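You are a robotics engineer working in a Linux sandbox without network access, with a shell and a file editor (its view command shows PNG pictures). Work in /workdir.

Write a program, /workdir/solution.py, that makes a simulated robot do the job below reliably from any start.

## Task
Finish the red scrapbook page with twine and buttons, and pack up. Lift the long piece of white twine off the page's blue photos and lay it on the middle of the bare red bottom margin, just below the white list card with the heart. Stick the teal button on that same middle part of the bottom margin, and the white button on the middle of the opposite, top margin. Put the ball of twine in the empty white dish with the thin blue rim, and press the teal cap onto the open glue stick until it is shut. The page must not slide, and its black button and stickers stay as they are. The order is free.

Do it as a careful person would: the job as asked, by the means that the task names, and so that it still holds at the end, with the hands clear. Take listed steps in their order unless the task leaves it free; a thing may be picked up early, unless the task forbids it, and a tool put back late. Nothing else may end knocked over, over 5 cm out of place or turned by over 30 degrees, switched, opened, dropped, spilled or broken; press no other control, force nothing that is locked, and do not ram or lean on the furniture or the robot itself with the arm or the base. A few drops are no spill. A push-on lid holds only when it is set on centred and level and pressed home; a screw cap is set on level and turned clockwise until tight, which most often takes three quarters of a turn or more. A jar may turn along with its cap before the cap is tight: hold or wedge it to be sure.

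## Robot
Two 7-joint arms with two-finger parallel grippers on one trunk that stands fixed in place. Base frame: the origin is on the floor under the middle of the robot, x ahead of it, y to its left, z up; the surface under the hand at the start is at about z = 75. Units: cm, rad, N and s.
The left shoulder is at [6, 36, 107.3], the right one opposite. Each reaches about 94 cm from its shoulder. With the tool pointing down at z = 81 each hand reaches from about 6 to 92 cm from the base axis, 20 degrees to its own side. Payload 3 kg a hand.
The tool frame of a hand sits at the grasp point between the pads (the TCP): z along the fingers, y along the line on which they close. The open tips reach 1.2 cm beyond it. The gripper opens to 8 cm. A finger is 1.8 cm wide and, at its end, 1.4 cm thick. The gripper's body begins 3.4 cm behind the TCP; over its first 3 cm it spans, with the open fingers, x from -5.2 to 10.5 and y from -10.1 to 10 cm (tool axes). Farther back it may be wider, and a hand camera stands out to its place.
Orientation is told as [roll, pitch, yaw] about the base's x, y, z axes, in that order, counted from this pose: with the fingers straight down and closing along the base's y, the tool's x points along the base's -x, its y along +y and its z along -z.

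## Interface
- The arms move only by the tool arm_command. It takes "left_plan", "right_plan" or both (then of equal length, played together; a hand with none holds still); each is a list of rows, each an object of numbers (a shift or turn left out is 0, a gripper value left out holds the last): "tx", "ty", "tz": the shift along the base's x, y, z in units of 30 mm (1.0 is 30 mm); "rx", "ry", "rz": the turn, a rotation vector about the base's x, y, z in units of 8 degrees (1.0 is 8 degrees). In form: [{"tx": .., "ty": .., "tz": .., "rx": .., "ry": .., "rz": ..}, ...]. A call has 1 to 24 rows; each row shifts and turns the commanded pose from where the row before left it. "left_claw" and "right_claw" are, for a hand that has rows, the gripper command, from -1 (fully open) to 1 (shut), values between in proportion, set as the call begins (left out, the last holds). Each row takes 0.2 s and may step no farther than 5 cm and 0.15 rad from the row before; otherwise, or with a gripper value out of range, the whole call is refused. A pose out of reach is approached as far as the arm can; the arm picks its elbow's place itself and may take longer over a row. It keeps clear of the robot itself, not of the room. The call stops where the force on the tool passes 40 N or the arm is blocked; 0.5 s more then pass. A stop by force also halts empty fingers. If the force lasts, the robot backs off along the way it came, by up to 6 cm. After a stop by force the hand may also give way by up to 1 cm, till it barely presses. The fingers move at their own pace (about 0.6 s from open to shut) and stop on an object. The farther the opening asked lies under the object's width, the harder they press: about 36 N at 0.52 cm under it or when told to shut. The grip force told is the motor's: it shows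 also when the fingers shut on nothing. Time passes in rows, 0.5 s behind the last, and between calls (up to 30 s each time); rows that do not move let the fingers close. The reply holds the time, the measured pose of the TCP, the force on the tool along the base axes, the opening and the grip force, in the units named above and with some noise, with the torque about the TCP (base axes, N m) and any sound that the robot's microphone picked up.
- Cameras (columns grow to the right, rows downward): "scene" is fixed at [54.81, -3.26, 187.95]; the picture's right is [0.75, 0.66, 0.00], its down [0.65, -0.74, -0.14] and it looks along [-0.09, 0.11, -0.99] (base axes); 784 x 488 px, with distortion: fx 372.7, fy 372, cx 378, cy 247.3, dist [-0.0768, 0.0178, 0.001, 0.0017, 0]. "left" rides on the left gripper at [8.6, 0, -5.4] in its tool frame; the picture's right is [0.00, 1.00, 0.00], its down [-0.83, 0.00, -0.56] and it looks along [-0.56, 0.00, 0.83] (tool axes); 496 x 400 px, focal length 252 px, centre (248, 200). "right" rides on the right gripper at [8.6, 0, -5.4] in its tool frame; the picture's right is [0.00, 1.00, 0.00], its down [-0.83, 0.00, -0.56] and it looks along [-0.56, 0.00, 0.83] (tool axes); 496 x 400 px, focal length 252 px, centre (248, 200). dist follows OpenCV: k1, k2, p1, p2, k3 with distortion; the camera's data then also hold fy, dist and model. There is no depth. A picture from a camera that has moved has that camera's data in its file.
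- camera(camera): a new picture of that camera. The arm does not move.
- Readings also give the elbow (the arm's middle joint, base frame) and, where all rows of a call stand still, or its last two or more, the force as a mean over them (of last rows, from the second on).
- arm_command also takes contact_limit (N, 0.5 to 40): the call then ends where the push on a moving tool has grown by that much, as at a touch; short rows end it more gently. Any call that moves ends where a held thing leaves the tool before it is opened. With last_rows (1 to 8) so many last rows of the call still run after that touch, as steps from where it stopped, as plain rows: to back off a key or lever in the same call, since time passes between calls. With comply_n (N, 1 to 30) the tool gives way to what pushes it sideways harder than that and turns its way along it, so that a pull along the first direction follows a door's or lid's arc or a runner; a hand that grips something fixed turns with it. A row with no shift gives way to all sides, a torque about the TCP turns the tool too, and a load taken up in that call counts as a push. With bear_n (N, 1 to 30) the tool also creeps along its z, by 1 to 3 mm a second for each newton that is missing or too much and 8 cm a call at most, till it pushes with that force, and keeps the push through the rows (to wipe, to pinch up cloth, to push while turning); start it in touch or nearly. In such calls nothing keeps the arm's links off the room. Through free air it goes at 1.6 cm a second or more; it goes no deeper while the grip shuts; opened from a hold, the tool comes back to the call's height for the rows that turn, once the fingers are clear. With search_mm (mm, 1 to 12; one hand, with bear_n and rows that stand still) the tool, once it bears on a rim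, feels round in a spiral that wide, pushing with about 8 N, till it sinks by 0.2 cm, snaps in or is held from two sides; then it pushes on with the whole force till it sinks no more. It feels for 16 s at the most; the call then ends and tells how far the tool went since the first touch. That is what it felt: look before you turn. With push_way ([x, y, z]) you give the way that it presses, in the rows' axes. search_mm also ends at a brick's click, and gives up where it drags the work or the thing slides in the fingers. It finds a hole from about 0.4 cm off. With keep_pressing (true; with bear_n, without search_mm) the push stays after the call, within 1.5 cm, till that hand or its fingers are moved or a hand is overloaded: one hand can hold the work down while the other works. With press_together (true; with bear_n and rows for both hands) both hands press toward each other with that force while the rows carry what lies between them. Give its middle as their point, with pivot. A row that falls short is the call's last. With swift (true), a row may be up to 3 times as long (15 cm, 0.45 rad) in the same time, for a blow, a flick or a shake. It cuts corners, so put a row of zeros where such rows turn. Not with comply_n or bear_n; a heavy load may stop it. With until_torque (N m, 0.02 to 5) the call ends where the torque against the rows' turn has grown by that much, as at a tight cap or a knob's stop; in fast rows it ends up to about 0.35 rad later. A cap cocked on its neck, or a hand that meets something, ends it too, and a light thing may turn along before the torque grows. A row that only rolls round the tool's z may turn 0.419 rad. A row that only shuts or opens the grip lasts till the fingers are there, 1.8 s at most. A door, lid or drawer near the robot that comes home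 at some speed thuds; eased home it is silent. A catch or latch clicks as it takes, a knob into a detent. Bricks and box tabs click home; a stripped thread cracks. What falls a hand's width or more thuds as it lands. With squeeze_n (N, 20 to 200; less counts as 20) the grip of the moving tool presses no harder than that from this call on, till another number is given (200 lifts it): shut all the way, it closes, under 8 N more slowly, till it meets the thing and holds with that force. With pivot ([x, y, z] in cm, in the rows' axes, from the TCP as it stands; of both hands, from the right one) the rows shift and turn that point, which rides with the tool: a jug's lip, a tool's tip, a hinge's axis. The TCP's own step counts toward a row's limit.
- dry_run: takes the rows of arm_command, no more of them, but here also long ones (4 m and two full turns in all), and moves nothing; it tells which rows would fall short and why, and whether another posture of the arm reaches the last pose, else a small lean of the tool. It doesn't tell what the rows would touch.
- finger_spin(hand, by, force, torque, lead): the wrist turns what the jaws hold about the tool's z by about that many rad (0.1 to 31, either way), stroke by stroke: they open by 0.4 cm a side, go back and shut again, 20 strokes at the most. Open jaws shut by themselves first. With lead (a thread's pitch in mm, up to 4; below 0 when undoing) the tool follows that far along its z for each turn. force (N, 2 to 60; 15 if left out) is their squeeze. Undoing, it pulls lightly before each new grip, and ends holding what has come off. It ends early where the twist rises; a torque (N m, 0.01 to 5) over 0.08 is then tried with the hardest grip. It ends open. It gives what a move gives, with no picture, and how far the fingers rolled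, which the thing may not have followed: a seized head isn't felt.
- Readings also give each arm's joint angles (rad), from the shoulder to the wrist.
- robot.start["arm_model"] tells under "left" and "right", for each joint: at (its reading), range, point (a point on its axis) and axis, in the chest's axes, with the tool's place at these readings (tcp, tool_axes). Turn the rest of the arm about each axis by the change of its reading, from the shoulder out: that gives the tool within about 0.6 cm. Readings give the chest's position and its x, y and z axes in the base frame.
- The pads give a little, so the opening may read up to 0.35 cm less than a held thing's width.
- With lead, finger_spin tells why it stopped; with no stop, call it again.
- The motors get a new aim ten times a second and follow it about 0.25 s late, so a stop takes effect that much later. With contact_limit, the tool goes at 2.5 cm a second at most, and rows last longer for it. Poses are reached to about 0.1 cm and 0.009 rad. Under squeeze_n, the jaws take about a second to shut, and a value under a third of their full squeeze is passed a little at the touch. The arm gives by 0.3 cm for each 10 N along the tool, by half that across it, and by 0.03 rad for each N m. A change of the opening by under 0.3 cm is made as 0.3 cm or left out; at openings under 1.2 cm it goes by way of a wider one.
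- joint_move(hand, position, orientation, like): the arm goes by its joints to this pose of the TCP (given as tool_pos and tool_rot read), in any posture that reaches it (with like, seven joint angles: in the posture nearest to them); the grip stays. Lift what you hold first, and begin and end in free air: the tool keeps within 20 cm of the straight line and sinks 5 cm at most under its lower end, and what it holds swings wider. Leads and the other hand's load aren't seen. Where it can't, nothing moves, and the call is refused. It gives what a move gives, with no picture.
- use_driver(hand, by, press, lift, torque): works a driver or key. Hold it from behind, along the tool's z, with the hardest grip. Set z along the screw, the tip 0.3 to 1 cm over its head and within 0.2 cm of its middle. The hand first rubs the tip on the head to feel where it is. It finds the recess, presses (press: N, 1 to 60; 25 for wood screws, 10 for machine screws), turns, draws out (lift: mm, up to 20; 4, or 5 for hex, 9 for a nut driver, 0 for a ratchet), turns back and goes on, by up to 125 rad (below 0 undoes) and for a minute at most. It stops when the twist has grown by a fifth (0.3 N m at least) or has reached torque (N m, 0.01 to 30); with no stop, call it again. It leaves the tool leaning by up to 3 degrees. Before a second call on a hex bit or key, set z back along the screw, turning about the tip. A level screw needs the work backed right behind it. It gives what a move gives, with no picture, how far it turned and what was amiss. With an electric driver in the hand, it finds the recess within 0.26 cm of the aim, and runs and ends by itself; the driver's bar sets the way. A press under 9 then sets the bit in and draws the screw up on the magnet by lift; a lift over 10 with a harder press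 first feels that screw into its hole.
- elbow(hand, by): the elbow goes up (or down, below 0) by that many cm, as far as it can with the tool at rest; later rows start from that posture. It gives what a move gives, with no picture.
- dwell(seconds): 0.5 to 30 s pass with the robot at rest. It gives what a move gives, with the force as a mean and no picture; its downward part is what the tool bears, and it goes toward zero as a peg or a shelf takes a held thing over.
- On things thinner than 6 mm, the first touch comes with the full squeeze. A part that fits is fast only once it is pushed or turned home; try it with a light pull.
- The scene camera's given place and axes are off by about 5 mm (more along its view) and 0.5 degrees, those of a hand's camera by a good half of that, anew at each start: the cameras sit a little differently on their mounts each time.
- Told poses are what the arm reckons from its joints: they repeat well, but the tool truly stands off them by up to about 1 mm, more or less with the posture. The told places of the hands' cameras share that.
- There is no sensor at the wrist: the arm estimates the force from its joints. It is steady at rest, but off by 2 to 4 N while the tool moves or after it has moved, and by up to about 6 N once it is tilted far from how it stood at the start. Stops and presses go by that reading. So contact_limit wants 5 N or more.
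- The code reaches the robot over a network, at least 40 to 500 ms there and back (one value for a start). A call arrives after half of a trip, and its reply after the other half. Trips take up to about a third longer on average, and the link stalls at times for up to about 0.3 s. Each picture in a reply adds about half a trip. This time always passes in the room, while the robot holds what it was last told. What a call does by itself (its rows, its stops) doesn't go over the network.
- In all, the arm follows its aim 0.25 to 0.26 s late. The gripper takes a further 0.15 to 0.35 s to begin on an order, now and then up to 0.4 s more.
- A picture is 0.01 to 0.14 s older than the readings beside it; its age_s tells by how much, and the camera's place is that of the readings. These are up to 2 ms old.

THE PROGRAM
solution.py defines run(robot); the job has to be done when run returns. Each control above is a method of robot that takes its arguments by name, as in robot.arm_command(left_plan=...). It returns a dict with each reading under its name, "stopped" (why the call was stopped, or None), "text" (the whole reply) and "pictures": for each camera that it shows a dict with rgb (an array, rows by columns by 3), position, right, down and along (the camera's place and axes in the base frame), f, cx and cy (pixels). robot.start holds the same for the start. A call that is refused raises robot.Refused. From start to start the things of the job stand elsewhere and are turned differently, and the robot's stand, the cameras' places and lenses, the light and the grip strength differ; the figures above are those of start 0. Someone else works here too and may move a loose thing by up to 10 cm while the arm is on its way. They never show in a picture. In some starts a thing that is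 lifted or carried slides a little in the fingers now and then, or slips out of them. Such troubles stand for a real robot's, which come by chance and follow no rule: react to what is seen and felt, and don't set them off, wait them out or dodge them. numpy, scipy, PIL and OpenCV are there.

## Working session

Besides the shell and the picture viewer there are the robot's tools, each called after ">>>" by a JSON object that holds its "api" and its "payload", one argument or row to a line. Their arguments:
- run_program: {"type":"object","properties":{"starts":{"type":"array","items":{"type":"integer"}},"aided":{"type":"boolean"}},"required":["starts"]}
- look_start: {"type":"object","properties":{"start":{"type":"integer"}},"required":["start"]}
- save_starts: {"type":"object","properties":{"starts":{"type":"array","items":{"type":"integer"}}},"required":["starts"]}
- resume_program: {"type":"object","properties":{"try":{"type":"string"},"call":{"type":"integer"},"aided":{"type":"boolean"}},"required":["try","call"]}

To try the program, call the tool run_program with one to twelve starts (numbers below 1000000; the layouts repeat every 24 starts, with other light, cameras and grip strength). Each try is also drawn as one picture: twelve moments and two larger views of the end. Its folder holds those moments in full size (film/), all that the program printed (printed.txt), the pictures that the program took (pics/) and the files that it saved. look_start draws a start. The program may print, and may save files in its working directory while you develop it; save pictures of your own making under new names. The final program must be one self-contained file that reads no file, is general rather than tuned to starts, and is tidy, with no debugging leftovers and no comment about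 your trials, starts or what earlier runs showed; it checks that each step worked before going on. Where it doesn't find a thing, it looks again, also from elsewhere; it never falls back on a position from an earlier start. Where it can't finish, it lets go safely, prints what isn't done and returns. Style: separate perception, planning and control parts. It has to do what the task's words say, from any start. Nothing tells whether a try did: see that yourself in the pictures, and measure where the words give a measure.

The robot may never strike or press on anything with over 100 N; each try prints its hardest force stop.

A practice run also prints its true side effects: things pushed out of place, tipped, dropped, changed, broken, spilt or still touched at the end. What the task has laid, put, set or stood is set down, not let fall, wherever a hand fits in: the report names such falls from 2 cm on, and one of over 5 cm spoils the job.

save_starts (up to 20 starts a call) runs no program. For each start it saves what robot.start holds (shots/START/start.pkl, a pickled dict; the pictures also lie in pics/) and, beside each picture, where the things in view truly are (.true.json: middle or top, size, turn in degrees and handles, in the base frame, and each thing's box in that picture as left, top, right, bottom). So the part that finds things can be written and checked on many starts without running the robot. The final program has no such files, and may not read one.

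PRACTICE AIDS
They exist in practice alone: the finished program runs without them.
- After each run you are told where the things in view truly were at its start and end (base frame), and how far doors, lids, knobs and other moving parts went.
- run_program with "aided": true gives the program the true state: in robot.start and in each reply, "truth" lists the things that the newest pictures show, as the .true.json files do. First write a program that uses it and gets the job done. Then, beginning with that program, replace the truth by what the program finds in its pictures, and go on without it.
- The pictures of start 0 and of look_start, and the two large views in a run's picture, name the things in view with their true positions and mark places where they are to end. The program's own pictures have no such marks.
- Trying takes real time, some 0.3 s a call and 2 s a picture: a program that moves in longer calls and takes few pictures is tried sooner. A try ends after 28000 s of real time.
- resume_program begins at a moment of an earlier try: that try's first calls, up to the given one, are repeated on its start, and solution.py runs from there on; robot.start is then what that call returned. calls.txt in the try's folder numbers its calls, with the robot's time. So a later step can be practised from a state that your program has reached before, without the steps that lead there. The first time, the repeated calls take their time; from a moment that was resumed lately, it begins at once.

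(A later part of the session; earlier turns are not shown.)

```bash
cd /workdir && cat src/5_job.py
```

```text
# ======================================================================================
# The job
# ======================================================================================

class Job:
    """Keeps what is known of the table, and does the steps."""

    TRIES = 4
    NUDGES = 3
    SURVEY = {"left": ((38, 45), (54, 45), (54, 18), (44, 30), (37, 14)),       # places to look down on
              "right": ((38, -8), (54, -8), (54, -32), (45, -20), (38, -32))}

    def __init__(self, robot):
        self.arms = {side: Arm(robot, side) for side in ("left", "right")}
        self.reaches = {side: arm.reach for side, arm in self.arms.items()}
        self.working = None     # the arm that is not at rest
        self.held = None        # the name of the thing in its hand, and the pose that picked it
        self.places = {}        # where each loose thing was last seen
        self.page = None
        self.page_home = None   # where its middle was first seen
        self.earlier = {}       # charts of parts of the page from before the twine was moved
        self.twine = None       # the twine's line as last seen
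        self.laid = {}          # how each button was brought to its margin
        self.bumps = []         # where a button did not lie flat
        self.pressed = set()    # the stick and the buttons, once they are pressed
        self.survey_shifts = itertools.cycle(((0, 0), (-5, 7), (4, -7), (9, 5)))

    # ---- getting about

    def use(self, side):
        """Gives that arm, with the other one out of its way."""
        if self.working is not self.arms[side]:
            self.rest()
        self.working = self.arms[side]
        return self.working

    def rest(self):
        for arm in self.arms.values():
            if distance(arm.aim.xyz, arm.reach.rest_pose().xyz) > 2:
                arm.go_to_rest()
        self.working = None

    def arm_for(self, xy):
        if self.working and self.working.reach.side * xy[1] > -10:
            return self.working
        return self.use("left" if xy[1] > 5 else "right")

    def obstacles(self, *without):
        tops = {"ball": DISH_FLOOR + SIZES["ball"].height}
        if "cap" not in self.places:
            tops["stick"] = TABLE + CAP_SEAT + SIZES["cap"].height
        return [Obstacle(xy, SIZES[name].radius + 0.1, tops.get(name, TABLE + SIZES[name].height))
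                for name, xy in self.places.items() if name not in without]

    def foot(self, name):
        """The middle of a thing's underside, where it was last seen."""
        xy = self.places[name]
        if name == "ball" and distance(xy, self.places.get("dish", np.inf)) < 3:
            return at(xy, DISH_FLOOR)
        return at(xy, PAGE_TOP if self.page and self.page.covers(xy) else TABLE)

    # ---- looking

    def look_down_on(self, xy, height, arm=None, along=None):
        arm = arm or self.arm_for(xy)
        arm.travel(arm.reach.viewpoint(xy, height, along))
        if arm.opening < OPEN - 0.5:
            arm.grip(OPEN)
        return arm.look()

    def survey(self):
        """Views of the near part of the table, each time from elsewhere. They calibrate the cameras."""
        views, shift = [], next(self.survey_shifts)
        for side, stands in self.SURVEY.items():
            arm, pictures = self.use(side), []
            arm.grip(OPEN)
            for xy in stands:
                arm.travel(arm.reach.viewpoint(np.add(xy, shift), 30))
                pictures.append(arm.picture())
            arm.camera.calibrate(pictures)
            views += [View(picture, arm.camera, OPEN) for picture in pictures]
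        return views

    def note(self, names, views):
        """Notes where the views show these things."""
        for name in names:
            self.places.pop(name, None)
            if name in ("stick", "cap") and "teal button" in self.places:       # it has their colour
                radius, height = SIZES["teal button"]
                for view in views:
                    view.hide(cylinder(self.foot("teal button"), radius + 0.3, 0.0, height))
            xy = most_agreed([s for view in views for s in find(name, view, view.origin[:2], 28)])
            if xy is not None:
                self.places[name] = xy

    def search(self, name):
        """Looks for a thing round where it was last seen, and then all over."""
        if name in self.places:
            last = self.places[name]
            self.note([name], [self.look_down_on(np.maximum(last + offset, (28, -np.inf)), 26)
                               for offset in ((-4, 0), (3, 7), (3, -7))])
        if name not in self.places:
            self.note([name], self.survey())
        if name not in self.places:
            raise Trouble(f"the {name} is not to be seen")

    def inspect(self, name):
        """Looks at a thing from close above, and searches for it if it is not there."""
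        for _ in range(3):
            if name in self.places:
                aside = (3, 6) if name == "stick" else (0, 0)       # its glue hides its neck from above
                view = self.look_down_on(self.places[name] + aside, 14 + SIZES[name].height)
                seen = find(name, view, self.places[name], 3.0, self.foot(name)[2])
                if seen:
                    self.places[name] = seen[0].xy
                    return
            self.search(name)
        raise Trouble(f"the {name} does not show from close by")

    def page_view(self, page, patch):
        arm = self.use(twine_side(self.reaches, page))
        return self.look_down_on(page.place(patch.middle), 18, arm, page.angle)

    def locate_page(self):
        """Finds the page from high above, and then its exact place from close by."""
        near = np.array([68.0, 0.0])
        for offset in ((0, 0), (0, 0), (-6, 4), (-6, -4), (0, 18), (0, -18)):
            overview = self.look_down_on(near + offset, 40)
            middle, page = find_page(overview)
            if page:
                break
            near = near if middle is None else middle
        else:
            raise Trouble("the page is not to be seen")
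        view = self.page_view(page, BOTTOM_MARGIN)
        shift = drift(*(page_chart(each, page, BOTTOM_MARGIN) for each in (view, overview)))
        if shift is None:
            raise Trouble("the page does not show from close by")
        self.page = Page(page.place(shift), page.angle)
        if self.page_home is None:
            self.page_home = self.page.middle
            self.earlier["margin"] = page_chart(view, self.page, BOTTOM_MARGIN)
        return view

    def track_page(self):
        """Makes sure of the page's place. Gives a view of its bottom margin."""
        if self.page is None:
            return self.locate_page()
        view = self.page_view(self.page, BOTTOM_MARGIN)
        shift = drift(page_chart(view, self.page, BOTTOM_MARGIN), self.earlier["margin"])
        if shift is None:
            return self.locate_page()
        self.page = Page(self.page.place(shift), self.page.angle)
        return view

    def page_has_stayed(self):
        self.track_page()
        return distance(self.page.middle, self.page_home) < 1.0

    # ---- picking, carrying and setting down

    def choose_transfer(self, name, spots, target):
        transfers = plan_transfers(self.reaches, name, self.foot(name), spots,
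                                   self.obstacles(name), self.obstacles(name, target))
        for transfer in transfers[:5]:
            arm = self.use(transfer.side)
            hover = transfer.pick.raised(HOVER[name])
            try:
                arm.travel(hover)
            except OutOfReach:
                self.rest()
                continue
            above = transfer.place.at_height(SAFE_HEIGHT)
            if arm.reaches(transfer.pick, hover, *arm.reach.swing(hover, above), transfer.place):
                return transfer
        raise Trouble(f"no hand can take the {name} to its place")

    def approach(self, name, spots, target=None):
        """Hovers over a thing till two looks agree on its place. Gives the way to take it."""
        transfer, steady = None, False
        for _ in range(10):
            if name not in self.places:
                self.search(name)
            if transfer is None:
                transfer, steady = self.choose_transfer(name, spots, target), False
                self.working.grip(GRASPS[name].opening)
            arm, expected = self.working, self.places[name]
            seen = find(name, arm.look(), expected, 2.0, self.foot(name)[2])
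            if not seen:
                self.search(name)
                transfer = None
                continue
            self.places[name], shift = seen[0].xy, seen[0].xy - expected
            transfer = transfer._replace(pick=transfer.pick.shifted(shift))
            if steady and np.linalg.norm(shift) < 0.15:
                return transfer
            arm.travel(transfer.pick.raised(HOVER[name]))
            transfer, steady = transfer if np.linalg.norm(shift) < 1 else None, True
        raise Trouble(f"the {name} was not seen at rest")

    def holds(self, name):
        return abs(self.working.opening - GRASPS[name].width) < 0.25 * GRASPS[name].width

    def pick_up(self, name, transfer, target=None):
        """Takes the thing under the hand and carries it over its place."""
        arm, pick = self.working, transfer.pick
        if name.endswith("button"):
            arm.descend(pick.raised(1.0))
            touch = arm.lower_to_touch(pick.xyz[2] - 0.6)
            if touch is None or touch > pick.xyz[2] + 0.25:
                raise Trouble(f"the fingertips did not come down beside the {name}")
            arm.back_off(TIP_GAP)
        else:
            arm.descend(pick)
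        arm.grip(0.0, GRASPS[name].squeeze)
        if not self.holds(name):
            raise Trouble(f"the fingers shut to {arm.opening:.1f} cm, not on the {name}")
        self.held = name, pick
        self.carry(transfer.place, target)

    def carry(self, goal, target=None):
        arm, (name, pick) = self.working, self.held
        route = carry_route(arm.reach, name, arm.aim, goal, pick, self.obstacles(name, target))
        arm.move(route[0], pace=arm.SLOW)
        if self.holds(name):
            arm.move(*route[1:], pace=arm.CARRY)
        if not self.holds(name):
            raise Trouble(f"the {name} slipped out of the fingers")

    def set_down(self, height):
        """Lowers the held thing till it bears, which is expected at that height of the TCP."""
        arm = self.working
        if arm.aim.xyz[2] > height + 2.5:
            arm.descend(arm.aim.at_height(height + 2.0))
        touch = arm.lower_to_touch(height - 1.0)
        if touch is None:
            raise Trouble(f"the {self.held[0]} met nothing to stand on")
        return touch

    def let_go(self):
        arm, (name, _) = self.working, self.held
        if name.endswith("button"):
            arm.back_off(0.22)      # a fingertip that bears on the page or the twine would drag it
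            arm.grip(arm.opening + 1.0)
        else:
            arm.grip(GRASPS[name].opening)
        self.held, self.places[name] = None, arm.aim.xyz[:2]
        arm.back_off(HOVER[name])

    def put_back(self):
        """Sets down what the hand still holds, where it was picked up."""
        if self.held and self.holds(self.held[0]):
            pick = self.held[1]
            self.carry(pick)
            self.set_down(pick.xyz[2])
            self.let_go()

    def withdraw(self):
        """Lets go, low over what is under the hand, and takes the hand up."""
        arm = self.working
        if arm is None:
            return
        if self.held:
            if self.holds(self.held[0]):
                arm.lower_to_touch(self.held[1].xyz[2] - 0.5)
            self.places[self.held[0]], self.held = arm.aim.xyz[:2], None
        arm.grip(min(arm.opening + 1.0, OPEN))
        arm.back_off(max(SAFE_HEIGHT - arm.aim.xyz[2], 1.0))

    # ---- the ball

    def ball_is_packed(self):
        if "ball" not in self.places:
            return False
        for aside in ((0, 0), (4, 2)):
            view = self.look_down_on(self.places["ball"] + aside, 24)
            for dish in find_dish(view, self.places["ball"], 11, least_seen=0.6, empty=False):
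                for ball in find("ball", view, dish.xy, 2.0, DISH_FLOOR):
                    self.places.update(dish=dish.xy, ball=ball.xy)
                    return True
        return False

    def pack_ball(self):
        self.inspect("dish")
        transfer = self.approach("ball", [Spot(at(self.places["dish"], DISH_FLOOR))], "dish")
        self.pick_up("ball", transfer, "dish")
        arm = self.working
        view = arm.look()
        ball = arm.aim.xyz + transfer.goal - transfer.place.xyz
        view.hide(cylinder(ball, SIZES["ball"].radius, 0.5, SIZES["ball"].height - 0.5))
        seen = find_dish(view, ball[:2], 3.0, least_seen=0.3)
        if not seen:
            raise Trouble("the dish is not under the ball")
        self.places["dish"] = seen[0].xy
        arm.travel(arm.aim.shifted(seen[0].xy - ball[:2]))
        self.set_down(transfer.place.xyz[2])
        self.let_go()

    # ---- the glue stick

    def stick_is_shut(self):
        if "stick" not in self.pressed:
            return False
        for aside in ((3, 6), (3, -6)):
            view = self.look_down_on(self.places["stick"] + aside, 24)
            for stick in find_upright(SHUT_STICK_SHAPE, view, self.places["stick"], 11):
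                if stick.score > 0.75:
                    self.places["stick"] = stick.xy
                    return True
        return False

    def line_up_cap(self):
        """Brings the held cap close over the stick. Gives the hand's pose with the cap home."""
        arm, foot = self.working, -CAP_HOLD * UP
        for count in range(8):
            view = arm.look()
            cap = find_held_cap(view, view.tcp + foot)
            if cap is None:
                raise Trouble("the cap does not show between the fingers")
            foot = cap - view.tcp
            view.hide(cylinder(cap, SIZES["cap"].radius + 0.05, 0.0, SIZES["cap"].height))
            seen = find("stick", view, cap[:2], 3.0)
            if not seen:
                raise Trouble("the stick is not under the cap")
            self.places["stick"] = seen[0].xy
            miss = seen[0].xy - cap[:2]
            home = arm.aim.over(view.tcp[:2] + miss).at_height(TABLE + CAP_SEAT - foot[2])
            if count and np.linalg.norm(miss) < 0.06 + 0.03 * count:
                return home
            arm.travel(home.raised(SIZES["stick"].height - CAP_SEAT + 1.3))
        raise Trouble("the cap did not come to rest over the stick")

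    def slide_cap_on(self, home):
        """Lowers the cap over the stick's neck; where its rim catches, again a little aside."""
        arm, seat = self.working, home.xyz[2]
        for aside in np.vstack([np.zeros((2, 2)), 0.1 * compass(6), 0.18 * compass(8)]):
            touch = arm.lower_to_touch(seat - 0.5)
            if touch is None or touch > seat + 1.7:
                break
            if touch < seat + 0.7:
                return
            arm.back_off(0.4)
            arm.move(home.shifted(aside).at_height(touch + 0.4), pace=arm.SLOW)
        raise Trouble("the cap did not go over the neck of the stick")

    def shut_stick(self):
        self.pressed.discard("stick")
        self.inspect("stick")
        transfer = self.approach("cap", [Spot(at(self.places["stick"], TABLE + CAP_SEAT))], "stick")
        self.pick_up("cap", transfer, "stick")
        arm = self.working
        home = self.line_up_cap()
        self.slide_cap_on(home)
        if arm.press(15.0) > home.xyz[2] + 0.3:
            raise Trouble("the cap did not go home")
        arm.back_off(0.35)
        self.let_go()
        self.places.pop("cap")
        self.pressed.add("stick")

    # ---- the twine

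    def find_twine(self):
        """Looks for the twine where the page has changed, and else on the photos."""
        self.twine = None
        view = self.track_page()
        if "photos" in self.earlier:
            chart = page_chart(view, self.page, BOTTOM_MARGIN)
            self.twine = find_laid_twine(chart, self.earlier["margin"])
        if self.twine is None:
            view = self.page_view(self.page, PHOTOS)
            chart = page_chart(view, self.page, PHOTOS)
            if "photos" in self.earlier:
                self.twine = find_laid_twine(chart, self.earlier["photos"])
            if self.twine is None:
                self.twine = find_twine_on_photos(view, self.page)
            self.earlier.setdefault("photos", chart)
        if self.twine is None:
            raise Trouble("the twine is not to be seen")
        return self.twine

    def pinch(self, pose):
        """Takes the twine between the fingertips."""
        arm = self.working
        arm.travel(pose.raised(2.5))
        arm.grip(PINCH_OPENING)
        arm.descend(pose.raised(0.7))
        touch = arm.lower_to_touch(pose.xyz[2] - 0.5)
        if touch is None or touch > pose.xyz[2] + 0.3:
            raise Trouble("the fingertips did not come down beside the twine")
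        arm.grip(0.0)

    def release_twine(self):
        self.working.grip(PINCH_OPENING)
        self.working.back_off(3.0)

    def carry_twine(self):
        """Lifts the twine whole and lays it along the bottom margin."""
        arm = self.working
        way = plan_lay(arm.reach, self.page, self.twine, self.obstacles())
        if way is None:
            raise Trouble("the fingers do not get at the twine")
        pinch, over, *laying = way
        self.pinch(pinch)
        arm.move(pinch.at_height(over.xyz[2]), pace=1.5)
        arm.move(over, pace=arm.CARRY)
        arm.move(*laying, pace=arm.SLOW)
        self.release_twine()

    def nudge_twine(self, start, goal):
        """Moves a part of the twine a little way, close above the page."""
        self.pinch(start)
        self.working.move(start.raised(0.5), goal.raised(0.5), goal.raised(0.25), pace=0.4)
        self.release_twine()

    def twine_is_laid(self):
        twine = self.find_twine()
        return twine_is_on_margin(self.page, twine, share=0.5, depth=0.5)

    def lay_twine(self):
        self.find_twine()
        self.carry_twine()
        for _ in range(self.NUDGES):
            twine = self.find_twine()
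            if twine_is_tidy(self.page, twine) or self.page.outside(BOTTOM_MARGIN, twine).mean() > 1.0:
                return
            way = plan_nudge(self.working.reach, self.page, twine, self.obstacles())
            if way is None:
                return
            self.nudge_twine(*way)

    # ---- the buttons

    def button_lies_on(self, name, margin):
        """Looks for a button where it was laid, and tells whether it is on its margin."""
        if name not in self.laid:
            return False
        transfer = self.laid[name]
        arm = self.use(transfer.side)
        for height in (HOVER[name], HOVER[name] + 4):
            arm.travel(transfer.place.raised(height))
            arm.grip(GRASPS[name].opening)
            seen = find(name, arm.look(), transfer.goal[:2], 3.0, PAGE_TOP)
            if seen:
                self.places[name] = seen[0].xy
                return self.page.outside(margin, seen[0].xy) < -0.2
        return False

    def button_is_stuck(self, name, margin):
        return name in self.pressed and self.button_lies_on(name, margin)

    def lay_button(self, name, margin):
        if margin is TOP_MARGIN:
            spots = top_margin_spots(self.page)
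        else:
            xy, _ = button_spot(self.page, self.bumps + ([] if self.twine is None else list(self.twine)))
            spots = [Spot(at(xy, PAGE_TOP), yaw=self.page.angle)]
        transfer = self.approach(name, spots)
        self.pick_up(name, transfer)
        self.set_down(transfer.place.xyz[2])
        self.let_go()
        self.laid[name] = transfer

    def stick_button(self, name, margin):
        self.pressed.discard(name)
        if self.page is None:
            self.locate_page()
        if not self.button_lies_on(name, margin):
            self.laid.pop(name, None)
            self.lay_button(name, margin)
            if not self.button_lies_on(name, margin):
                raise Trouble(f"the {name} does not lie on its margin")
        arm = self.working
        face = at(self.places[name], PAGE_TOP + SIZES[name].height)
        top = fingertips_on(face, arm.aim.yaw, arm.aim.tilt)
        arm.grip(0.0)
        arm.descend(top.raised(1.0))
        if arm.lower_to_touch(top.xyz[2] - 0.8) is None:
            raise Trouble(f"the fingertips did not meet the {name}")
        height = arm.press(10.0)
        arm.back_off(4.0)
        if height > top.xyz[2] + 0.15:
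            self.bumps.append(self.places[name])
            del self.laid[name]
            raise Trouble(f"the {name} does not lie flat")
        self.pressed.add(name)

    # ---- all of it

    def safely(self, aim, action):
        """Gives what an action gives, or False after trouble, with the hands made safe."""
        try:
            return action()
        except Trouble as trouble:
            print(f"To {aim}: {trouble}.")
        for remedy in (self.put_back, self.withdraw, self.rest):
            try:
                remedy()
            except Trouble as trouble:
                print(f"In getting clear: {trouble}.")
        return False

    def attempt(self, aim, do, is_done):
        """Does a step till it is seen to be done. Tells whether it is."""
        for _ in range(self.TRIES):
            self.safely(aim, do)
            if self.safely(aim, is_done):
                return True
        return False

    def run(self):
        steps = [("put the ball in the dish", self.pack_ball, self.ball_is_packed),
                 ("shut the glue stick", self.shut_stick, self.stick_is_shut),
                 ("lay the twine", self.lay_twine, self.twine_is_laid)]
        steps += [(f"stick on the {name}", partial(self.stick_button, name, margin),
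                   partial(self.button_is_stuck, name, margin))
                  for name, margin in (("teal button", BOTTOM_MARGIN), ("white button", TOP_MARGIN))]
        self.safely("look over the table", lambda: self.note(SIZES, self.survey()))
        for step in steps:
            self.attempt(*step)
        undone = [aim for aim, do, is_done in steps[::-1]
                  if not (self.safely(aim, is_done) or self.attempt(aim, do, is_done))]
        if not self.safely("check the page", self.page_has_stayed):
            undone.append("keep the page from sliding")
        self.safely("take the hands away", self.rest)
        print("Not done: " + "; ".join(undone) + "." if undone else "All done.")


def run(robot):
    Job(robot).run()
```

```bash
cd /workdir && cat src/3_plan.py
```

```text
# ======================================================================================
# Planning
# ======================================================================================

class Pose(namedtuple("Pose", "xyz yaw tilt")):
    """A pose of a hand whose fingers close along a level line.

    The camera is on the side opposite to the heading `yaw`; `tilt` leans the tips toward it.
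    """

    @property
    def rotation(self):
        return Rotation.from_euler("yz", [self.tilt, self.yaw])

    @property
    def axes(self):
        return tool_axes(self.rotation)

    def at_height(self, height):
        return self._replace(xyz=at(self.xyz, height))

    def over(self, xy):
        return self._replace(xyz=at(xy, self.xyz[2]))

    def shifted(self, by):
        return self.over(self.xyz[:2] + by)

    def raised(self, by):
        return self._replace(xyz=self.xyz + by * UP)

    def steps_to(self, goal, pace, turn):
        """The poses on the straight way to a goal, no more than a pace and a turn apart."""
        angle = np.hypot(goal.yaw - self.yaw, goal.tilt - self.tilt)
        count = int(np.ceil(max(distance(self.xyz, goal.xyz) / pace, angle / turn, 1)))
        return [Pose(*(a + (b - a) * share for a, b in zip(self, goal)))
                for share in np.arange(1, count + 1) / count]


SAFE_HEIGHT = TABLE + 15.0      # with the TCP this high, the hand passes over all that is in its way
LEVEL_VIEW = 0.6                # the tilt at which the camera looks straight down


class Reach:
    """Where an arm gets to, reckoned from the place of its wrist and the roll of its hand."""

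    NEAREST, FARTHEST = 22.0, 70.3          # from the shoulder to the wrist
    WRIST_BEHIND, WRIST_ASIDE = 20.7, 8.8   # from the TCP to the wrist
    UPPER_ARM, FOREARM, KINK = 32.7, 39.3, 0.21     # the forearm's axis dips by KINK under its line
    ACROSS = 24.0                           # how far the hand may go on the other arm's side

    def __init__(self, shoulder, roll_range):
        self.shoulder, self.side = shoulder, np.sign(shoulder[1])
        self.roll_middle, self.roll_half = -np.mean(roll_range), np.ptp(roll_range) / 2

    def azimuth(self, xy):
        return np.arctan2(xy[1] - self.shoulder[1], xy[0] - self.shoulder[0])

    def span(self, xy):
        return distance(xy[:2], self.shoulder[:2])

    def unwound(self, pose):
        """The same pose with its yaw counted so that the wrist can roll there."""
        middle = self.azimuth(pose.xyz) + self.roll_middle
        return pose._replace(yaw=middle + wrapped(pose.yaw - middle))

    def slack(self, pose):
        """About how many cm a pose lies within the arm's reach; below 0 out of it."""
        fingers = pose.axes[:, 2]
        flange = pose.xyz - self.WRIST_BEHIND * fingers - self.shoulder
        aside = flange - (flange @ fingers) * fingers
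        wrist = flange - self.WRIST_ASIDE * aside / np.linalg.norm(aside)
        stretch = np.linalg.norm(wrist)
        roll = abs(pose.yaw - self.azimuth(pose.xyz) - self.roll_middle)
        doubt = 0.3 if pose.tilt > 0.1 else 0.1     # this is the wrist's roll only for an upright hand
        return min(stretch - self.NEAREST, self.FARTHEST - stretch,
                   12 * (self._bend(wrist, fingers) - 0.1), 20 * (self.roll_half - doubt - roll),
                   self.side * pose.xyz[1] + self.ACROSS)

    def _bend(self, wrist, fingers):
        """How far the hand is bent down from the forearm. A straight wrist would flip over."""
        stretch, level = np.linalg.norm(wrist), np.linalg.norm(wrist[:2])
        cosine = (stretch ** 2 + self.FOREARM ** 2 - self.UPPER_ARM ** 2) / (2 * stretch * self.FOREARM)
        pitch = np.arctan2(wrist[2], level) - np.arccos(min(cosine, 1.0)) - self.KINK
        return np.append(np.sin(pitch) * wrist[:2] / level, -np.cos(pitch)) @ fingers

    def slack_above(self, pose):
        """The least slack on the way straight up from a pose to the safe height."""
        return min(self.slack(pose.at_height(z)) for z in np.linspace(pose.xyz[2], SAFE_HEIGHT, 3))

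    def swing(self, start, goal):
        """The poses on an arc round the shoulder from one pose to another."""
        ends = np.array([(self.span(p.xyz), self.azimuth(p.xyz), p.xyz[2], p.yaw, p.tilt)
                         for p in (start, goal)])
        count = int(np.ceil(np.abs((ends[1] - ends[0])[[1, 3]] / (0.3, 0.42)).max() + 1e-6))
        return [self.within(Pose(at(self.shoulder[:2] + span * heading(azimuth), z), yaw, tilt))
                for span, azimuth, z, yaw, tilt in np.linspace(*ends, count + 1)[1:-1]] + [goal]

    def within(self, pose):
        """The pose, moved toward or away from the shoulder as far as it takes to be in reach."""
        outward = heading(self.azimuth(pose.xyz))
        return max((pose.shifted(by * outward) for by in sorted(range(-16, 17), key=abs)),
                   key=lambda option: min(self.slack(option), 0.7))

    def viewpoint(self, xy, height, along=None):
        """A pose that has the camera that high, looking straight down on a place or near it.

        If it can, the hand lies along the given heading, either way.
        """
        inward = -heading(self.azimuth(xy))
        for back in np.arange(0, 40, 2.0):
            rated = []
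            for turn in wrapped(np.arange(16) * np.pi / 8):
                yaw = self.azimuth(xy) + turn
                pose = Pose(at(xy + back * inward + 0.08 * height * heading(yaw), TABLE + height),
                            yaw, LEVEL_VIEW)
                pose = self.unwound(pose._replace(xyz=pose.xyz - pose.axes @ HandCamera.SEAT))
                awry = 0.0 if along is None else abs(np.sin(yaw - along))
                rated.append((min(self.slack_above(pose), 3.0) - 0.3 * abs(turn) - awry, pose))
            merit, pose = max(rated, key=lambda pair: pair[0])
            if merit > 0.5:
                break
        return pose

    def rest_pose(self):
        return Pose(self.shoulder + (32.0, 14.0 * self.side, 1.0), 0.0, 0.0)


Obstacle = namedtuple("Obstacle", "xy radius top")      # an upright cylinder on the table


def box_points(*sides):
    return np.array(list(itertools.product(
        *(np.linspace(low, high, int(np.ceil((high - low) / 1.2)) + 1) for low, high in sides))))


HAND_BODY = np.vstack([box_points(*box) for box in (
    ((-1.9, 1.9), (-10.1, 10.1), (-5.0, -3.4)), ((-3.1, 3.1), (-10.1, 10.1), (-10.7, -5.5)),
    ((-5.2, -2.9), (-1.6, 1.6), (-8.3, -4.3)), ((-4.5, 4.5), (-4.5, 4.5), (-14.0, -10.7)),
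    ((7.0, 10.7), (-1.9, 1.9), (-8.6, -4.7)), ((3.0, 8.0), (-1.0, 1.0), (-10.0, -7.0)))])
FINGER = np.vstack([box_points((-0.9, 0.9), (0.0, 1.4), (-0.5, TIP)),
                    box_points((-1.2, 1.2), (0.0, 2.7), (-3.4, -0.8))])


def hand_points(opening):
    """Points (tool axes) that fill the hand."""
    finger = FINGER + (0, opening / 2, 0)
    return np.vstack([HAND_BODY, finger, finger * (1, -1, 1)])


def clearance(pose, points, obstacles):
    """The least gap between obstacles and points that ride with the hand."""
    points = pose.xyz + points @ pose.axes.T
    return min((np.maximum(distance(points[:, :2], o.xy) - o.radius, points[:, 2] - o.top).min()
                for o in obstacles), default=np.inf)


def tip_depth(tilt):
    """How far the lowest edge of the fingertips lies under the TCP."""
    return TIP * np.cos(tilt) + 0.9 * abs(np.sin(tilt))


def fingertips_on(point, yaw, tilt):
    """The pose that has the lowest part of the fingertips on a point."""
    pose = Pose(point + tip_depth(tilt) * UP, yaw, tilt)
    return pose.shifted(-(pose.axes @ (-0.75 * min(tilt / 0.4, 1), 0, TIP))[:2])


# How each thing is held: the opening to go round it, the squeeze, the opening that it reads
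# when held, and how far it is lifted at the least.
Grasp = namedtuple("Grasp", "opening squeeze width lift")
GRASPS = {
    "ball": Grasp(OPEN, 20, 6.3, 4.0),
    "cap": Grasp(4.6, 25, 2.4, 9.4),
    "teal button": Grasp(4.0, 25, 2.2, 2.0),
    "white button": Grasp(4.6, 25, 2.9, 2.0),
}
HOVER = {"ball": 6.0, "cap": 5.0, "teal button": 5.0, "white button": 5.0}
CAP_HOLD = 3.0          # the TCP's height over the foot of the held cap
TIP_GAP = 0.08          # the fingertips' height over the foot of a held button


def holding_pose(name, foot, yaw, tilt):
    """The pose of a hand that holds a thing whose foot has its middle at that point."""
    if name == "cap":
        return Pose(foot + CAP_HOLD * UP, yaw, tilt)
    if name == "ball":
        pose = Pose(foot + SIZES["ball"].height / 2 * UP, yaw, tilt)
        return pose._replace(xyz=pose.xyz - 0.85 * pose.axes[:, 2])
    return fingertips_on(foot + TIP_GAP * UP, yaw, tilt)


# A place for a thing's foot, what it costs to use it, and the hand's yaw that suits it, if any.
Spot = namedtuple("Spot", "foot cost yaw", defaults=(0.0, None))


def best_hold(reach, name, spots, tilt, obstacles):
    """The merit, pose and foot of the best hold of that tilt on a thing at one of the spots."""
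    points, best = hand_points(GRASPS[name].opening), (-np.inf, None, None)
    for foot, cost, suits in spots:
        for turn in np.arange(24) * np.pi / 12:
            pose = reach.unwound(holding_pose(name, foot, reach.azimuth(foot) + turn, tilt))
            slack = reach.slack_above(pose)
            twist = 0.1 * abs(wrapped(turn)) + 0.3 * tilt * abs(np.sin(turn))
            merit = 0.35 * min(slack, 2.5) - cost - twist
            if suits is not None:
                merit -= 0.5 * abs(np.sin(pose.yaw - suits))
            if slack > 0 and merit + 2 > best[0]:
                room = clearance(pose, points, obstacles)
                if room > 0.2 and merit + min(room, 2) > best[0]:
                    best = merit + min(room, 2), pose, foot
    return best


Transfer = namedtuple("Transfer", "side pick place goal")


def plan_transfers(reaches, name, foot, spots, pick_obstacles, place_obstacles):
    """Ways to take a thing upright from where it stands to one of the spots, the best first."""
    rated = []
    for (side, reach), tilt in itertools.product(reaches.items(), (0.0, 0.3, 0.45, 0.6, 0.7)):
        first, pick, _ = best_hold(reach, name, [Spot(foot)], tilt, pick_obstacles)
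        if pick is not None:
            second, place, goal = best_hold(reach, name, spots, tilt, place_obstacles)
            if place is not None:
                hides_stick = name == "cap" and tilt > 0.5
                merit = first + second - 2.0 * tilt - 0.01 * reach.span(foot) - 3.0 * hides_stick
                rated.append((merit, Transfer(side, pick, place, goal)))
    return [transfer for _, transfer in sorted(rated, key=lambda pair: -pair[0])]


def carry_route(reach, name, start, goal, pick, obstacles):
    """The lowest clear way for a held thing, from over one pose to over another."""
    radius = SIZES[name].radius
    foot = pick.xyz - holding_pose(name, np.zeros(3), pick.yaw, pick.tilt).xyz
    rim = (at(foot[:2] + radius * compass(16), foot[2]) - pick.xyz) @ pick.axes
    points = np.vstack([hand_points(2 * radius), rim])
    for height in np.arange(pick.xyz[2] + GRASPS[name].lift, SAFE_HEIGHT + 4):
        route = [start.at_height(height)] + reach.swing(start.at_height(height), goal.at_height(height))
        poses = [pose for a, b in zip(route, route[1:]) for pose in a.steps_to(b, 1.5, 0.15)]
        ends = min(clearance(pose, points, obstacles) for pose in (route[0], route[-1]))
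        if min(clearance(pose, points, obstacles) for pose in poses) >= min(1.5, ends) - 1e-6:
            break
    return route


def top_margin_spots(page):
    """The middle of the top margin and, for an arm that does not reach it, places near it."""
    offsets = [(0, 0)] + [(-0.3 * step, side * step) for step in (0.7, 1.4, 2.0, 2.6, 3.2, 3.8)
                          for side in (-1, 1)]
    return [Spot(at(page.place(TOP_MARGIN.middle + offset), PAGE_TOP), cost=1.2 * abs(offset[1]))
            for offset in offsets]


def button_spot(page, bumps):
    """The most central place on the bottom margin where the teal button can lie flat.

    It keeps off the photos' raised mat and the bumps, such as the points of the twine.
    Gives the place and the gap that is left there round the button.
    """
    radius = SIZES["teal button"].radius
    offsets = np.array(list(itertools.product(
        *(np.linspace(-half, half, 41) for half in BOTTOM_MARGIN.half - (radius - 0.2, radius)))))
    places = page.place(BOTTOM_MARGIN.middle + offsets)
    to_bumps = distance(places[:, None], np.reshape(bumps, (1, -1, 2))).min(axis=1, initial=np.inf)
    gaps = np.minimum(to_bumps, page.outside(PHOTO_MAT, places)) - radius - 0.1
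    best = (4 * np.minimum(gaps, 0.35) - np.linalg.norm(offsets / BOTTOM_MARGIN.half, axis=1)).argmax()
    return places[best], gaps[best]


# The twine is springy and keeps its bends: a long straight leg and a hook. Taken where the hook
# begins and drawn along as it is let down, it comes to lie in that shape, its leg along the margin.
HOLD_AT = 15.6          # where it is taken, from its straight end
LAY_PATH = ((0.3, -9.2), (0.4, 3.2), (0.4, 4.0))    # of the hand: up and left of the margin's middle
LAY_ANGLE = -1.0        # the heading on the page of the part that is held
PINCH_OPENING = 1.0
PINCH_TIP = box_points((-0.8, 0.8), (0.4, 2.0), (TIP, TIP))


def hook_last(twine):
    """The twine's line from its straight leg to its hook; and 1 if that curls right, else -1."""
    leg = min(int(9.0 / TRACE_STEP), len(twine) - 1)
    if distance(twine[0], twine[leg]) < distance(twine[-1], twine[-1 - leg]):
        twine = twine[::-1]
    angles = np.unwrap(np.arctan2(*np.diff(twine[::3], axis=0).T[::-1]))
    return twine, 1 if angles[-3:].mean() < angles[:3].mean() else -1


def pinches(page, twine, obstacles):
    """Where both fingertips get down to the paper that the twine lies on, clear of all else.

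    A tip that stood on the page alone would drag it. Gives the point's index and the pose there.
    """
    for index in range(4, len(twine) - 4):
        xy, along = twine[index - 2:index + 3].mean(axis=0), twine[index + 4] - twine[index - 4]
        level = page.level(xy)
        pose = Pose(at(xy, level + TIP), np.arctan2(along[1], along[0]), 0.0)
        tips = pose.xyz + np.array([PINCH_TIP, PINCH_TIP * (1, -1, 1)]) @ pose.axes.T
        lengthwise, aside = np.abs((twine - xy) @ pose.axes[:2, :2]).T
        if (all((page.level(tips, grown).max(axis=1) == level).all() for grown in (-0.5, 0.25))
                and min(page.outside(patch, tips).min() for patch in KEEP_OFF) > 0.1
                and not ((lengthwise < 1.0) & (aside > 0.4) & (aside < 2.1)).any()
                and clearance(pose, hand_points(PINCH_OPENING), obstacles) > 0.2):
            yield index, pose


def lay_route(page, held_at, curl):
    """The poses that lay the hanging twine along the bottom margin."""
    first, low, last = page.place(BOTTOM_MARGIN.middle + np.multiply(LAY_PATH, (1, curl)))
    hanging = max(held_at, TWINE_LENGTH - held_at) - 3.0
    stations = (first, hanging + 2.0), (first, hanging), (low, 3.5), (last, 0.7), (last, 0.25)
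    yaw = page.angle + curl * LAY_ANGLE
    return [Pose(at(xy, TABLE + TIP + height), yaw, 0.0) for xy, height in stations]


def twine_side(reaches, page):
    """The arm that gets both to the photos and along the bottom margin."""
    def slack(side):
        places = [page.place(PHOTOS.middle)] + [pose.xyz for pose in lay_route(page, HOLD_AT, 1)]
        return min(reaches[side].slack(Pose(at(xy, TABLE + TIP), reaches[side].azimuth(xy), 0.0))
                   for xy in places)

    return max(("right", "left"), key=lambda side: min(slack(side), 2.0))


def either_way(reach, poses, obstacles):
    """These poses, or all of them half a turn round, whichever suits the arm; None if neither does."""
    def merit(way):
        room = min(clearance(pose, hand_points(PINCH_OPENING), obstacles) for pose in way)
        return min(*map(reach.slack_above, way), 4 * (room - 0.2))

    best = max(([reach.unwound(pose._replace(yaw=pose.yaw + turn)) for pose in poses]
                for turn in (0, np.pi)), key=merit)
    return best if merit(best) > 0 else None


def plan_lay(reach, page, twine, obstacles):
    """The pose that pinches the twine and the poses that then lay it, or None."""
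    twine, curl = hook_last(twine)
    options = [(index * TRACE_STEP, pose) for index, pose in pinches(page, twine, obstacles)]
    ways = (either_way(reach, [pose] + lay_route(page, held_at, curl), obstacles)
            for held_at, pose in sorted(options, key=lambda option: abs(option[0] - HOLD_AT)))
    return next(filter(None, ways), None)


def twine_give(twine, index, stiffness=400.0):
    """How each point of the lying twine follows fingers that shift (x, y) and turn one of them.

    The twine bends so as to drag little over the paper. The result is points by 2 by 3.
    """
    count = len(twine)
    swings = (twine[:, None] - twine[None])[..., ::-1] * (-1, 1)        # of a point, about a point
    away = np.arange(count) - index
    beyond = (away[:, None] * away[None] > away[None] ** 2) & (np.abs(away[None]) * TRACE_STEP > 0.7)
    bending = (swings * beyond[..., None]).transpose(0, 2, 1).reshape(2 * count, count)
    rigid = np.dstack([np.tile(np.eye(2), (count, 1, 1)), swings[:, index]]).reshape(2 * count, 3)
    bends = np.linalg.solve(bending.T @ bending + stiffness * np.eye(count), -bending.T @ rigid)
    return (rigid + bending @ bends).reshape(count, 2, 3)


def untidiness(page, twines, spot):
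    """How far lines stray from the bottom margin, and into the room for the button at a spot."""
    beyond = np.abs(page.local(twines) - BOTTOM_MARGIN.middle) - (BOTTOM_MARGIN.half - 0.4)
    stray = np.linalg.norm(np.maximum(beyond, 0) * (1.0, 0.6), axis=-1)
    crowding = np.maximum(SIZES["teal button"].radius + 0.45 - distance(twines, spot), 0)
    return stray.mean(axis=-1) + 0.2 * stray.max(axis=-1) + 0.3 * crowding.max(axis=-1)


def twine_is_on_margin(page, twine, share, depth):
    """Whether that share of the twine lies on the bottom margin, and its middle that far within."""
    return (page.outside(BOTTOM_MARGIN, twine.mean(axis=0)) < -depth
            and (page.outside(BOTTOM_MARGIN, twine) < 0.1).sum() * TRACE_STEP >= share * TWINE_LENGTH)


def twine_is_tidy(page, twine):
    return (twine_is_on_margin(page, twine, share=0.68, depth=1.0) and page.covers(twine).mean() > 0.85
            and button_spot(page, twine)[1] > 0.15)


def plan_nudge(reach, page, twine, obstacles):
    """The two poses between which a short move tidies the twine most, or None if none helps."""
    steps = np.arange(-3.0, 3.1, 0.4)
    moves = np.array([(*(shift @ page.axes), turn) for shift in itertools.product(steps, steps)
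                      for turn in (-0.5, -0.25, 0.0, 0.25, 0.5)])
    effort = 0.02 * np.linalg.norm(moves * (1, 1, 3), axis=1)
    spot = button_spot(page, twine)[0]
    best, least = None, untidiness(page, twine, spot) - 0.02
    for index, pose in list(pinches(page, twine, obstacles))[::2]:
        moved = twine + np.einsum("pij,mj->mpi", twine_give(twine, index), moves)
        costs = untidiness(page, moved, spot) + effort
        if costs.min() < least:
            *shift, turn = moves[costs.argmin()]
            way = either_way(reach, [pose, pose.shifted(shift)._replace(yaw=pose.yaw + turn)], obstacles)
            if way and abs(way[1].yaw - way[0].yaw) < np.pi:
                best, least = way, costs.min()
    return best
```

```bash
cd /workdir && cat src/4_control.py; cat dev_res.py; cat dev_flip.py; cat solution.py; cat dev_crop.py
```

```text
# ======================================================================================
# Control
# ======================================================================================

class Trouble(Exception):
    """A step did not go as planned; it may be tried again."""


class OutOfReach(Trouble):
    """A hand fell short of its pose without meeting anything."""


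class Arm:
    """One arm with its gripper and camera.

    Rows are steps from the pose last commanded, so the arm keeps `base`, where it takes that
    pose to be. `aim` is where the hand is meant to be.
    """

    FAST, CARRY, SLOW, CREEP = 4.5, 2.0, 0.7, 0.07      # cm a row

    def __init__(self, robot, side):
        self.robot, self.side, self.reading = robot, side, robot.start
        model = robot.start["arm_model"][side]
        self.reach = Reach(np.add(robot.start["chest position"], model["point"][0]), model["range"][-1])
        self.easy_posture = model["at"]
        self.aim = self._rebase()
        seat = self.aim.xyz + tool_axes(self.base_rotation) @ HandCamera.SEAT
        self.camera = HandCamera(np.array(robot.start["pictures"][side]["position"]) - seat)

    def read(self, name):
        return np.array(self.reading[f"{self.side}_{name}"], float)

    @property
    def opening(self):
        return float(self.read("grip_width"))

    def _rebase(self):
        """Goes on from the pose that the arm reads, and gives it."""
        self.base_rotation = Rotation.from_euler("xyz", self.read("tool_rot"))
        matrix = self.base_rotation.as_matrix()
        yaw, tilt = np.arctan2(-matrix[0, 1], matrix[1, 1]), np.arctan2(-matrix[2, 0], matrix[2, 2])
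        self.base = self.reach.unwound(Pose(self.read("tool_pos"), yaw, tilt))
        return self.base

    def _steps(self, poses, pace, turn):
        return [step for a, b in zip((self.base, *poses), poses) for step in a.steps_to(b, pace, turn)]

    def _rows(self, steps):
        rows, xyz, rotation = [], self.base.xyz, self.base_rotation
        for pose in steps:
            shift = (pose.xyz - xyz) / 3
            spin = np.degrees((pose.rotation * rotation.inv()).as_rotvec()) / 8
            rows.append(dict(zip(("tx", "ty", "tz", "rx", "ry", "rz"), map(float, (*shift, *spin)))))
            xyz, rotation = pose.xyz, pose.rotation
        return rows

    def _call(self, control, **arguments):
        try:
            return control(**arguments)
        except self.robot.Refused as refusal:
            raise Trouble(f"the robot refused: {refusal}") from refusal

    def _command(self, rows, **options):
        self.reading = self._call(self.robot.arm_command, **{f"{self.side}_plan": rows}, **options)
        return self.reading["stopped"]

    def _follow(self, poses, pace, rest, **options):
        """Plays the rows through these poses. Gives why it was stopped on the way, or None."""
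        steps = self._steps(poses, pace, 0.14 if pace >= self.CARRY else 0.08) + [poses[-1]] * rest
        for first in range(0, len(steps), 24):
            part = steps[first:first + 24]
            stopped = self._command(self._rows(part), **options)
            if stopped or distance(self.read("tool_pos"), part[-1].xyz) > 1.5:
                self.aim = self._rebase()
                return stopped
            self.aim, self.base, self.base_rotation = part[-1], part[-1], part[-1].rotation
        return None

    def reaches(self, *poses):
        """Whether the arm can go through these poses from where it is."""
        rows = self._rows(self._steps(poses, 40.0, 0.7)[:24])
        return "fall short" not in self._call(self.robot.dry_run, **{f"{self.side}_plan": rows})["text"]

    def move(self, *poses, pace=FAST, **options):
        """Moves through poses in free air, and settles at the last."""
        stopped = self._follow(poses, pace, 2, **options)
        stands, goal = self._rebase(), poses[-1]
        if stopped:
            raise Trouble(f"the {self.side} hand was {stopped}")
        askew = (self.base_rotation * goal.rotation.inv()).magnitude()
        if distance(stands.xyz, goal.xyz) > 0.5 or askew > 0.05:
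            self.aim = stands
            raise OutOfReach(f"the {self.side} hand did not get to {np.round(goal.xyz, 1)}")

    def travel(self, goal):
        """Goes to a pose; unless that is close, by way of the safe height."""
        start = self.aim
        if distance(start.xyz, goal.xyz) < 1.5 and abs(goal.yaw - start.yaw) < 0.1:
            return self.move(goal, pace=self.SLOW)
        up, over = (pose.at_height(max(pose.xyz[2], SAFE_HEIGHT)) for pose in (start, goal))
        return self.move(up, *self.reach.swing(up, over), goal)

    def descend(self, pose):
        """Goes down to a pose among things, ready to stop at a touch."""
        self.move(pose, pace=0.4, contact_limit=8.0)

    def lower_to_touch(self, lowest):
        """Creeps down till it touches. Gives the TCP's height then, or None."""
        stopped = self._follow([self.aim.at_height(lowest)], self.CREEP, 0, contact_limit=5.0)
        return float(self.aim.xyz[2]) if stopped else None

    def press(self, force):
        """Presses straight down for a moment on what it touches. Gives the TCP's height then."""
        self._command([{}] * 8, bear_n=force, push_way=[0.0, 0.0, -1.0])
        self.aim = self._rebase()
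        return float(self.aim.xyz[2])

    def back_off(self, height):
        """Rises by about so much after a touch or a push."""
        self._follow([self.aim.raised(height)], self.SLOW, 2)
        self.aim = self._rebase()

    def go_to_rest(self):
        """Goes to the pose of rest; from a twisted posture, by the joints."""
        rest = self.reach.rest_pose()
        try:
            self.travel(rest)
            if abs(self.read("joint angles")[2] - self.easy_posture[2]) < 1.0:
                return
        except OutOfReach:
            self.back_off(max(rest.xyz[2] - self.aim.xyz[2], 0.5))
        self.reading = self._call(self.robot.joint_move, hand=self.side, position=rest.xyz.tolist(),
                                  orientation=[0.0, 0.0, 0.0], like=self.easy_posture)
        self.aim = self._rebase()

    def grip(self, opening, squeeze=200):
        """Sets the fingers and gives the opening that they come to."""
        self._command([{}], squeeze_n=squeeze, **{f"{self.side}_claw": float(1 - 2 * opening / OPEN)})
        return self.opening

    def picture(self):
        return self._call(self.robot.camera, camera=self.side)["pictures"][self.side]

    def look(self):
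        return View(self.picture(), self.camera, self.opening)


"""Resume harness: a Job with the cameras of an earlier unaided run."""
import sys,pickle,json,traceback,numpy as np,cv2
import built as B, dev_run
from dev_wig import Fake
np.set_printoptions(precision=2,suppress=True,linewidth=200)
def prepare(name):
    from dev_upic import URun
    pickle.dump(URun(name).cam,open(f'/workdir/data/cam_{name}.pkl','wb'))
def job(robot,name,places):
    spy=dev_run.Spy(Fake(robot)); j=B.Job(spy); cams=pickle.load(open(f'/workdir/data/cam_{name}.pkl','rb'))
    for s,a in j.arms.items(): a.camera=cams[s]
    j.places={k:np.array(v,float) for k,v in places.items()}; j.spy=spy
    j.working=next((a for a in j.arms.values() if B.distance(a.aim.xyz,a.reach.rest_pose().xyz)>2),None)
    return j
def truth(j,side='right'):
    return {t['name']:t for t in j.spy.camera(camera=side).get('truth') or []}
if __name__=='__main__':
    for n in sys.argv[1:]: prepare(n)
from dev_res import *
def held_pose(pick,middle,to,yaw,tilt):
    local=(middle-pick.xyz)@pick.axes; p=B.Pose(to,yaw,tilt); return p._replace(xyz=to-p.axes@local)
def low(p,w): return (p.xyz+B.hand_points(w)@p.axes.T)[:,2].min()-B.TABLE
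def show(j,name,tag):
    a=j.working; t=j.spy.camera(camera=a.side)['truth']; r=B.SIZES[name].radius
    print(tag,a.read('tool_pos'),a.read('wrist_force'),a.opening,[(x['centre'],x.get('tilt')) for x in t if 'button' in x['name'] and abs(x['size'][0]-2*r)<0.05 and x['centre'][0]<55])
def flip(j,name,xy,t1=0.86,t2=-0.53,sq=20,bear=8,drag=1.0,ask=0):
    a=j.working; r,h=B.SIZES[name]; foot=B.at(xy,B.TABLE); best=None
    for turn in np.arange(24)*np.pi/12:
        yaw=a.reach.azimuth(xy)+turn; pick=a.reach.unwound(B.holding_pose(name,foot,yaw,t1)); mid=foot+h/2*B.UP
        place=held_pose(pick,mid,foot+(r+0.03)*B.UP,pick.yaw,t2)
        s=min(a.reach.slack_above(pick),a.reach.slack_above(place),*(B.clearance(p,B.hand_points(4),j.obstacles(name)) for p in (pick,place)))
        if best is None or s>best[0]: best=s,pick,place
    s,pick,place=best; print(s,pick,place,low(pick,4),low(place,4))
    a.travel(pick.raised(5)); a.grip(4.0); show(j,name,'hover')
    a.descend(pick.raised(1.0)); print('touch',a.lower_to_touch(pick.xyz[2]-0.6),pick.xyz[2]); a.back_off(B.TIP_GAP); a.grip(ask,sq); show(j,name,'held')
    up=foot+(r+0.8)*B.UP
    a.move(pick.raised(1.0),*(held_pose(pick,mid,up,pick.yaw,t) for t in np.linspace(t1,t2,8)),pace=a.SLOW); show(j,name,'turned')
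    print('touch',a.lower_to_touch(place.xyz[2]-0.5),place.xyz[2]); show(j,name,'down')
    for k in range(2):
        a._follow([a.aim.shifted(-drag/2*B.heading(a.aim.yaw))],0.1,1,bear_n=bear,push_way=[0,0,-1.0]); a.aim=a._rebase(); show(j,name,'drag')
    a.grip(a.opening+0.8); show(j,name,'open'); a.back_off(4); show(j,name,'up')
import sys; sys.path.insert(0,'/workdir')
from dev_flip import *
def run(robot):
    j=job(robot,'040_165',{'stick':(29.2,-24.9),'white button':(33.5,-14.8),'ball':(34.6,45.4)})
    flip(j,'teal button',(36.8,4.6))
"""dev_crop.py run camrun x y z [half]: crops round a point from all pictures of a resumed run"""
import sys,pickle,cv2,numpy as np,built as B
from dev_pic import picfiles,loadpic
def views(run,camrun,w=8.0):
    cams=pickle.load(open(f'/workdir/data/cam_{camrun}.pkl','rb'))
    return [B.View(loadpic(f),cams[f[:-4].split('_')[-1]],w) for f in picfiles('runs/'+run.replace('_','_start'))]
def crop(v,p,half=3.0,size=240,gain=200,label=''):
    u=v.project(np.array(p,float)); s=v.scale_at(np.array(p,float))*half; k=size/2/s
    M=np.float32([[k,0,size/2-k*u[0]],[0,k,size/2-k*u[1]]])
    im=np.clip(cv2.warpAffine(v.colour,M,(size,size),flags=cv2.INTER_CUBIC)[...,::-1]*gain,0,255).astype(np.uint8).copy(); cv2.putText(im,label,(3,14),0,0.5,(0,0,255),1); return im
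def sheet(T,n=6,out='view/a.png'):
    T=T+[T[0]*0]*(-len(T)%n); cv2.imwrite(out,np.vstack([np.hstack(T[k:k+n]) for k in range(0,len(T),n)]))
if __name__=='__main__':
    a=sys.argv; sheet([crop(v,a[3:6],gain=280,label=str(i)) for i,v in enumerate(views(a[1],a[2]))],5)
```

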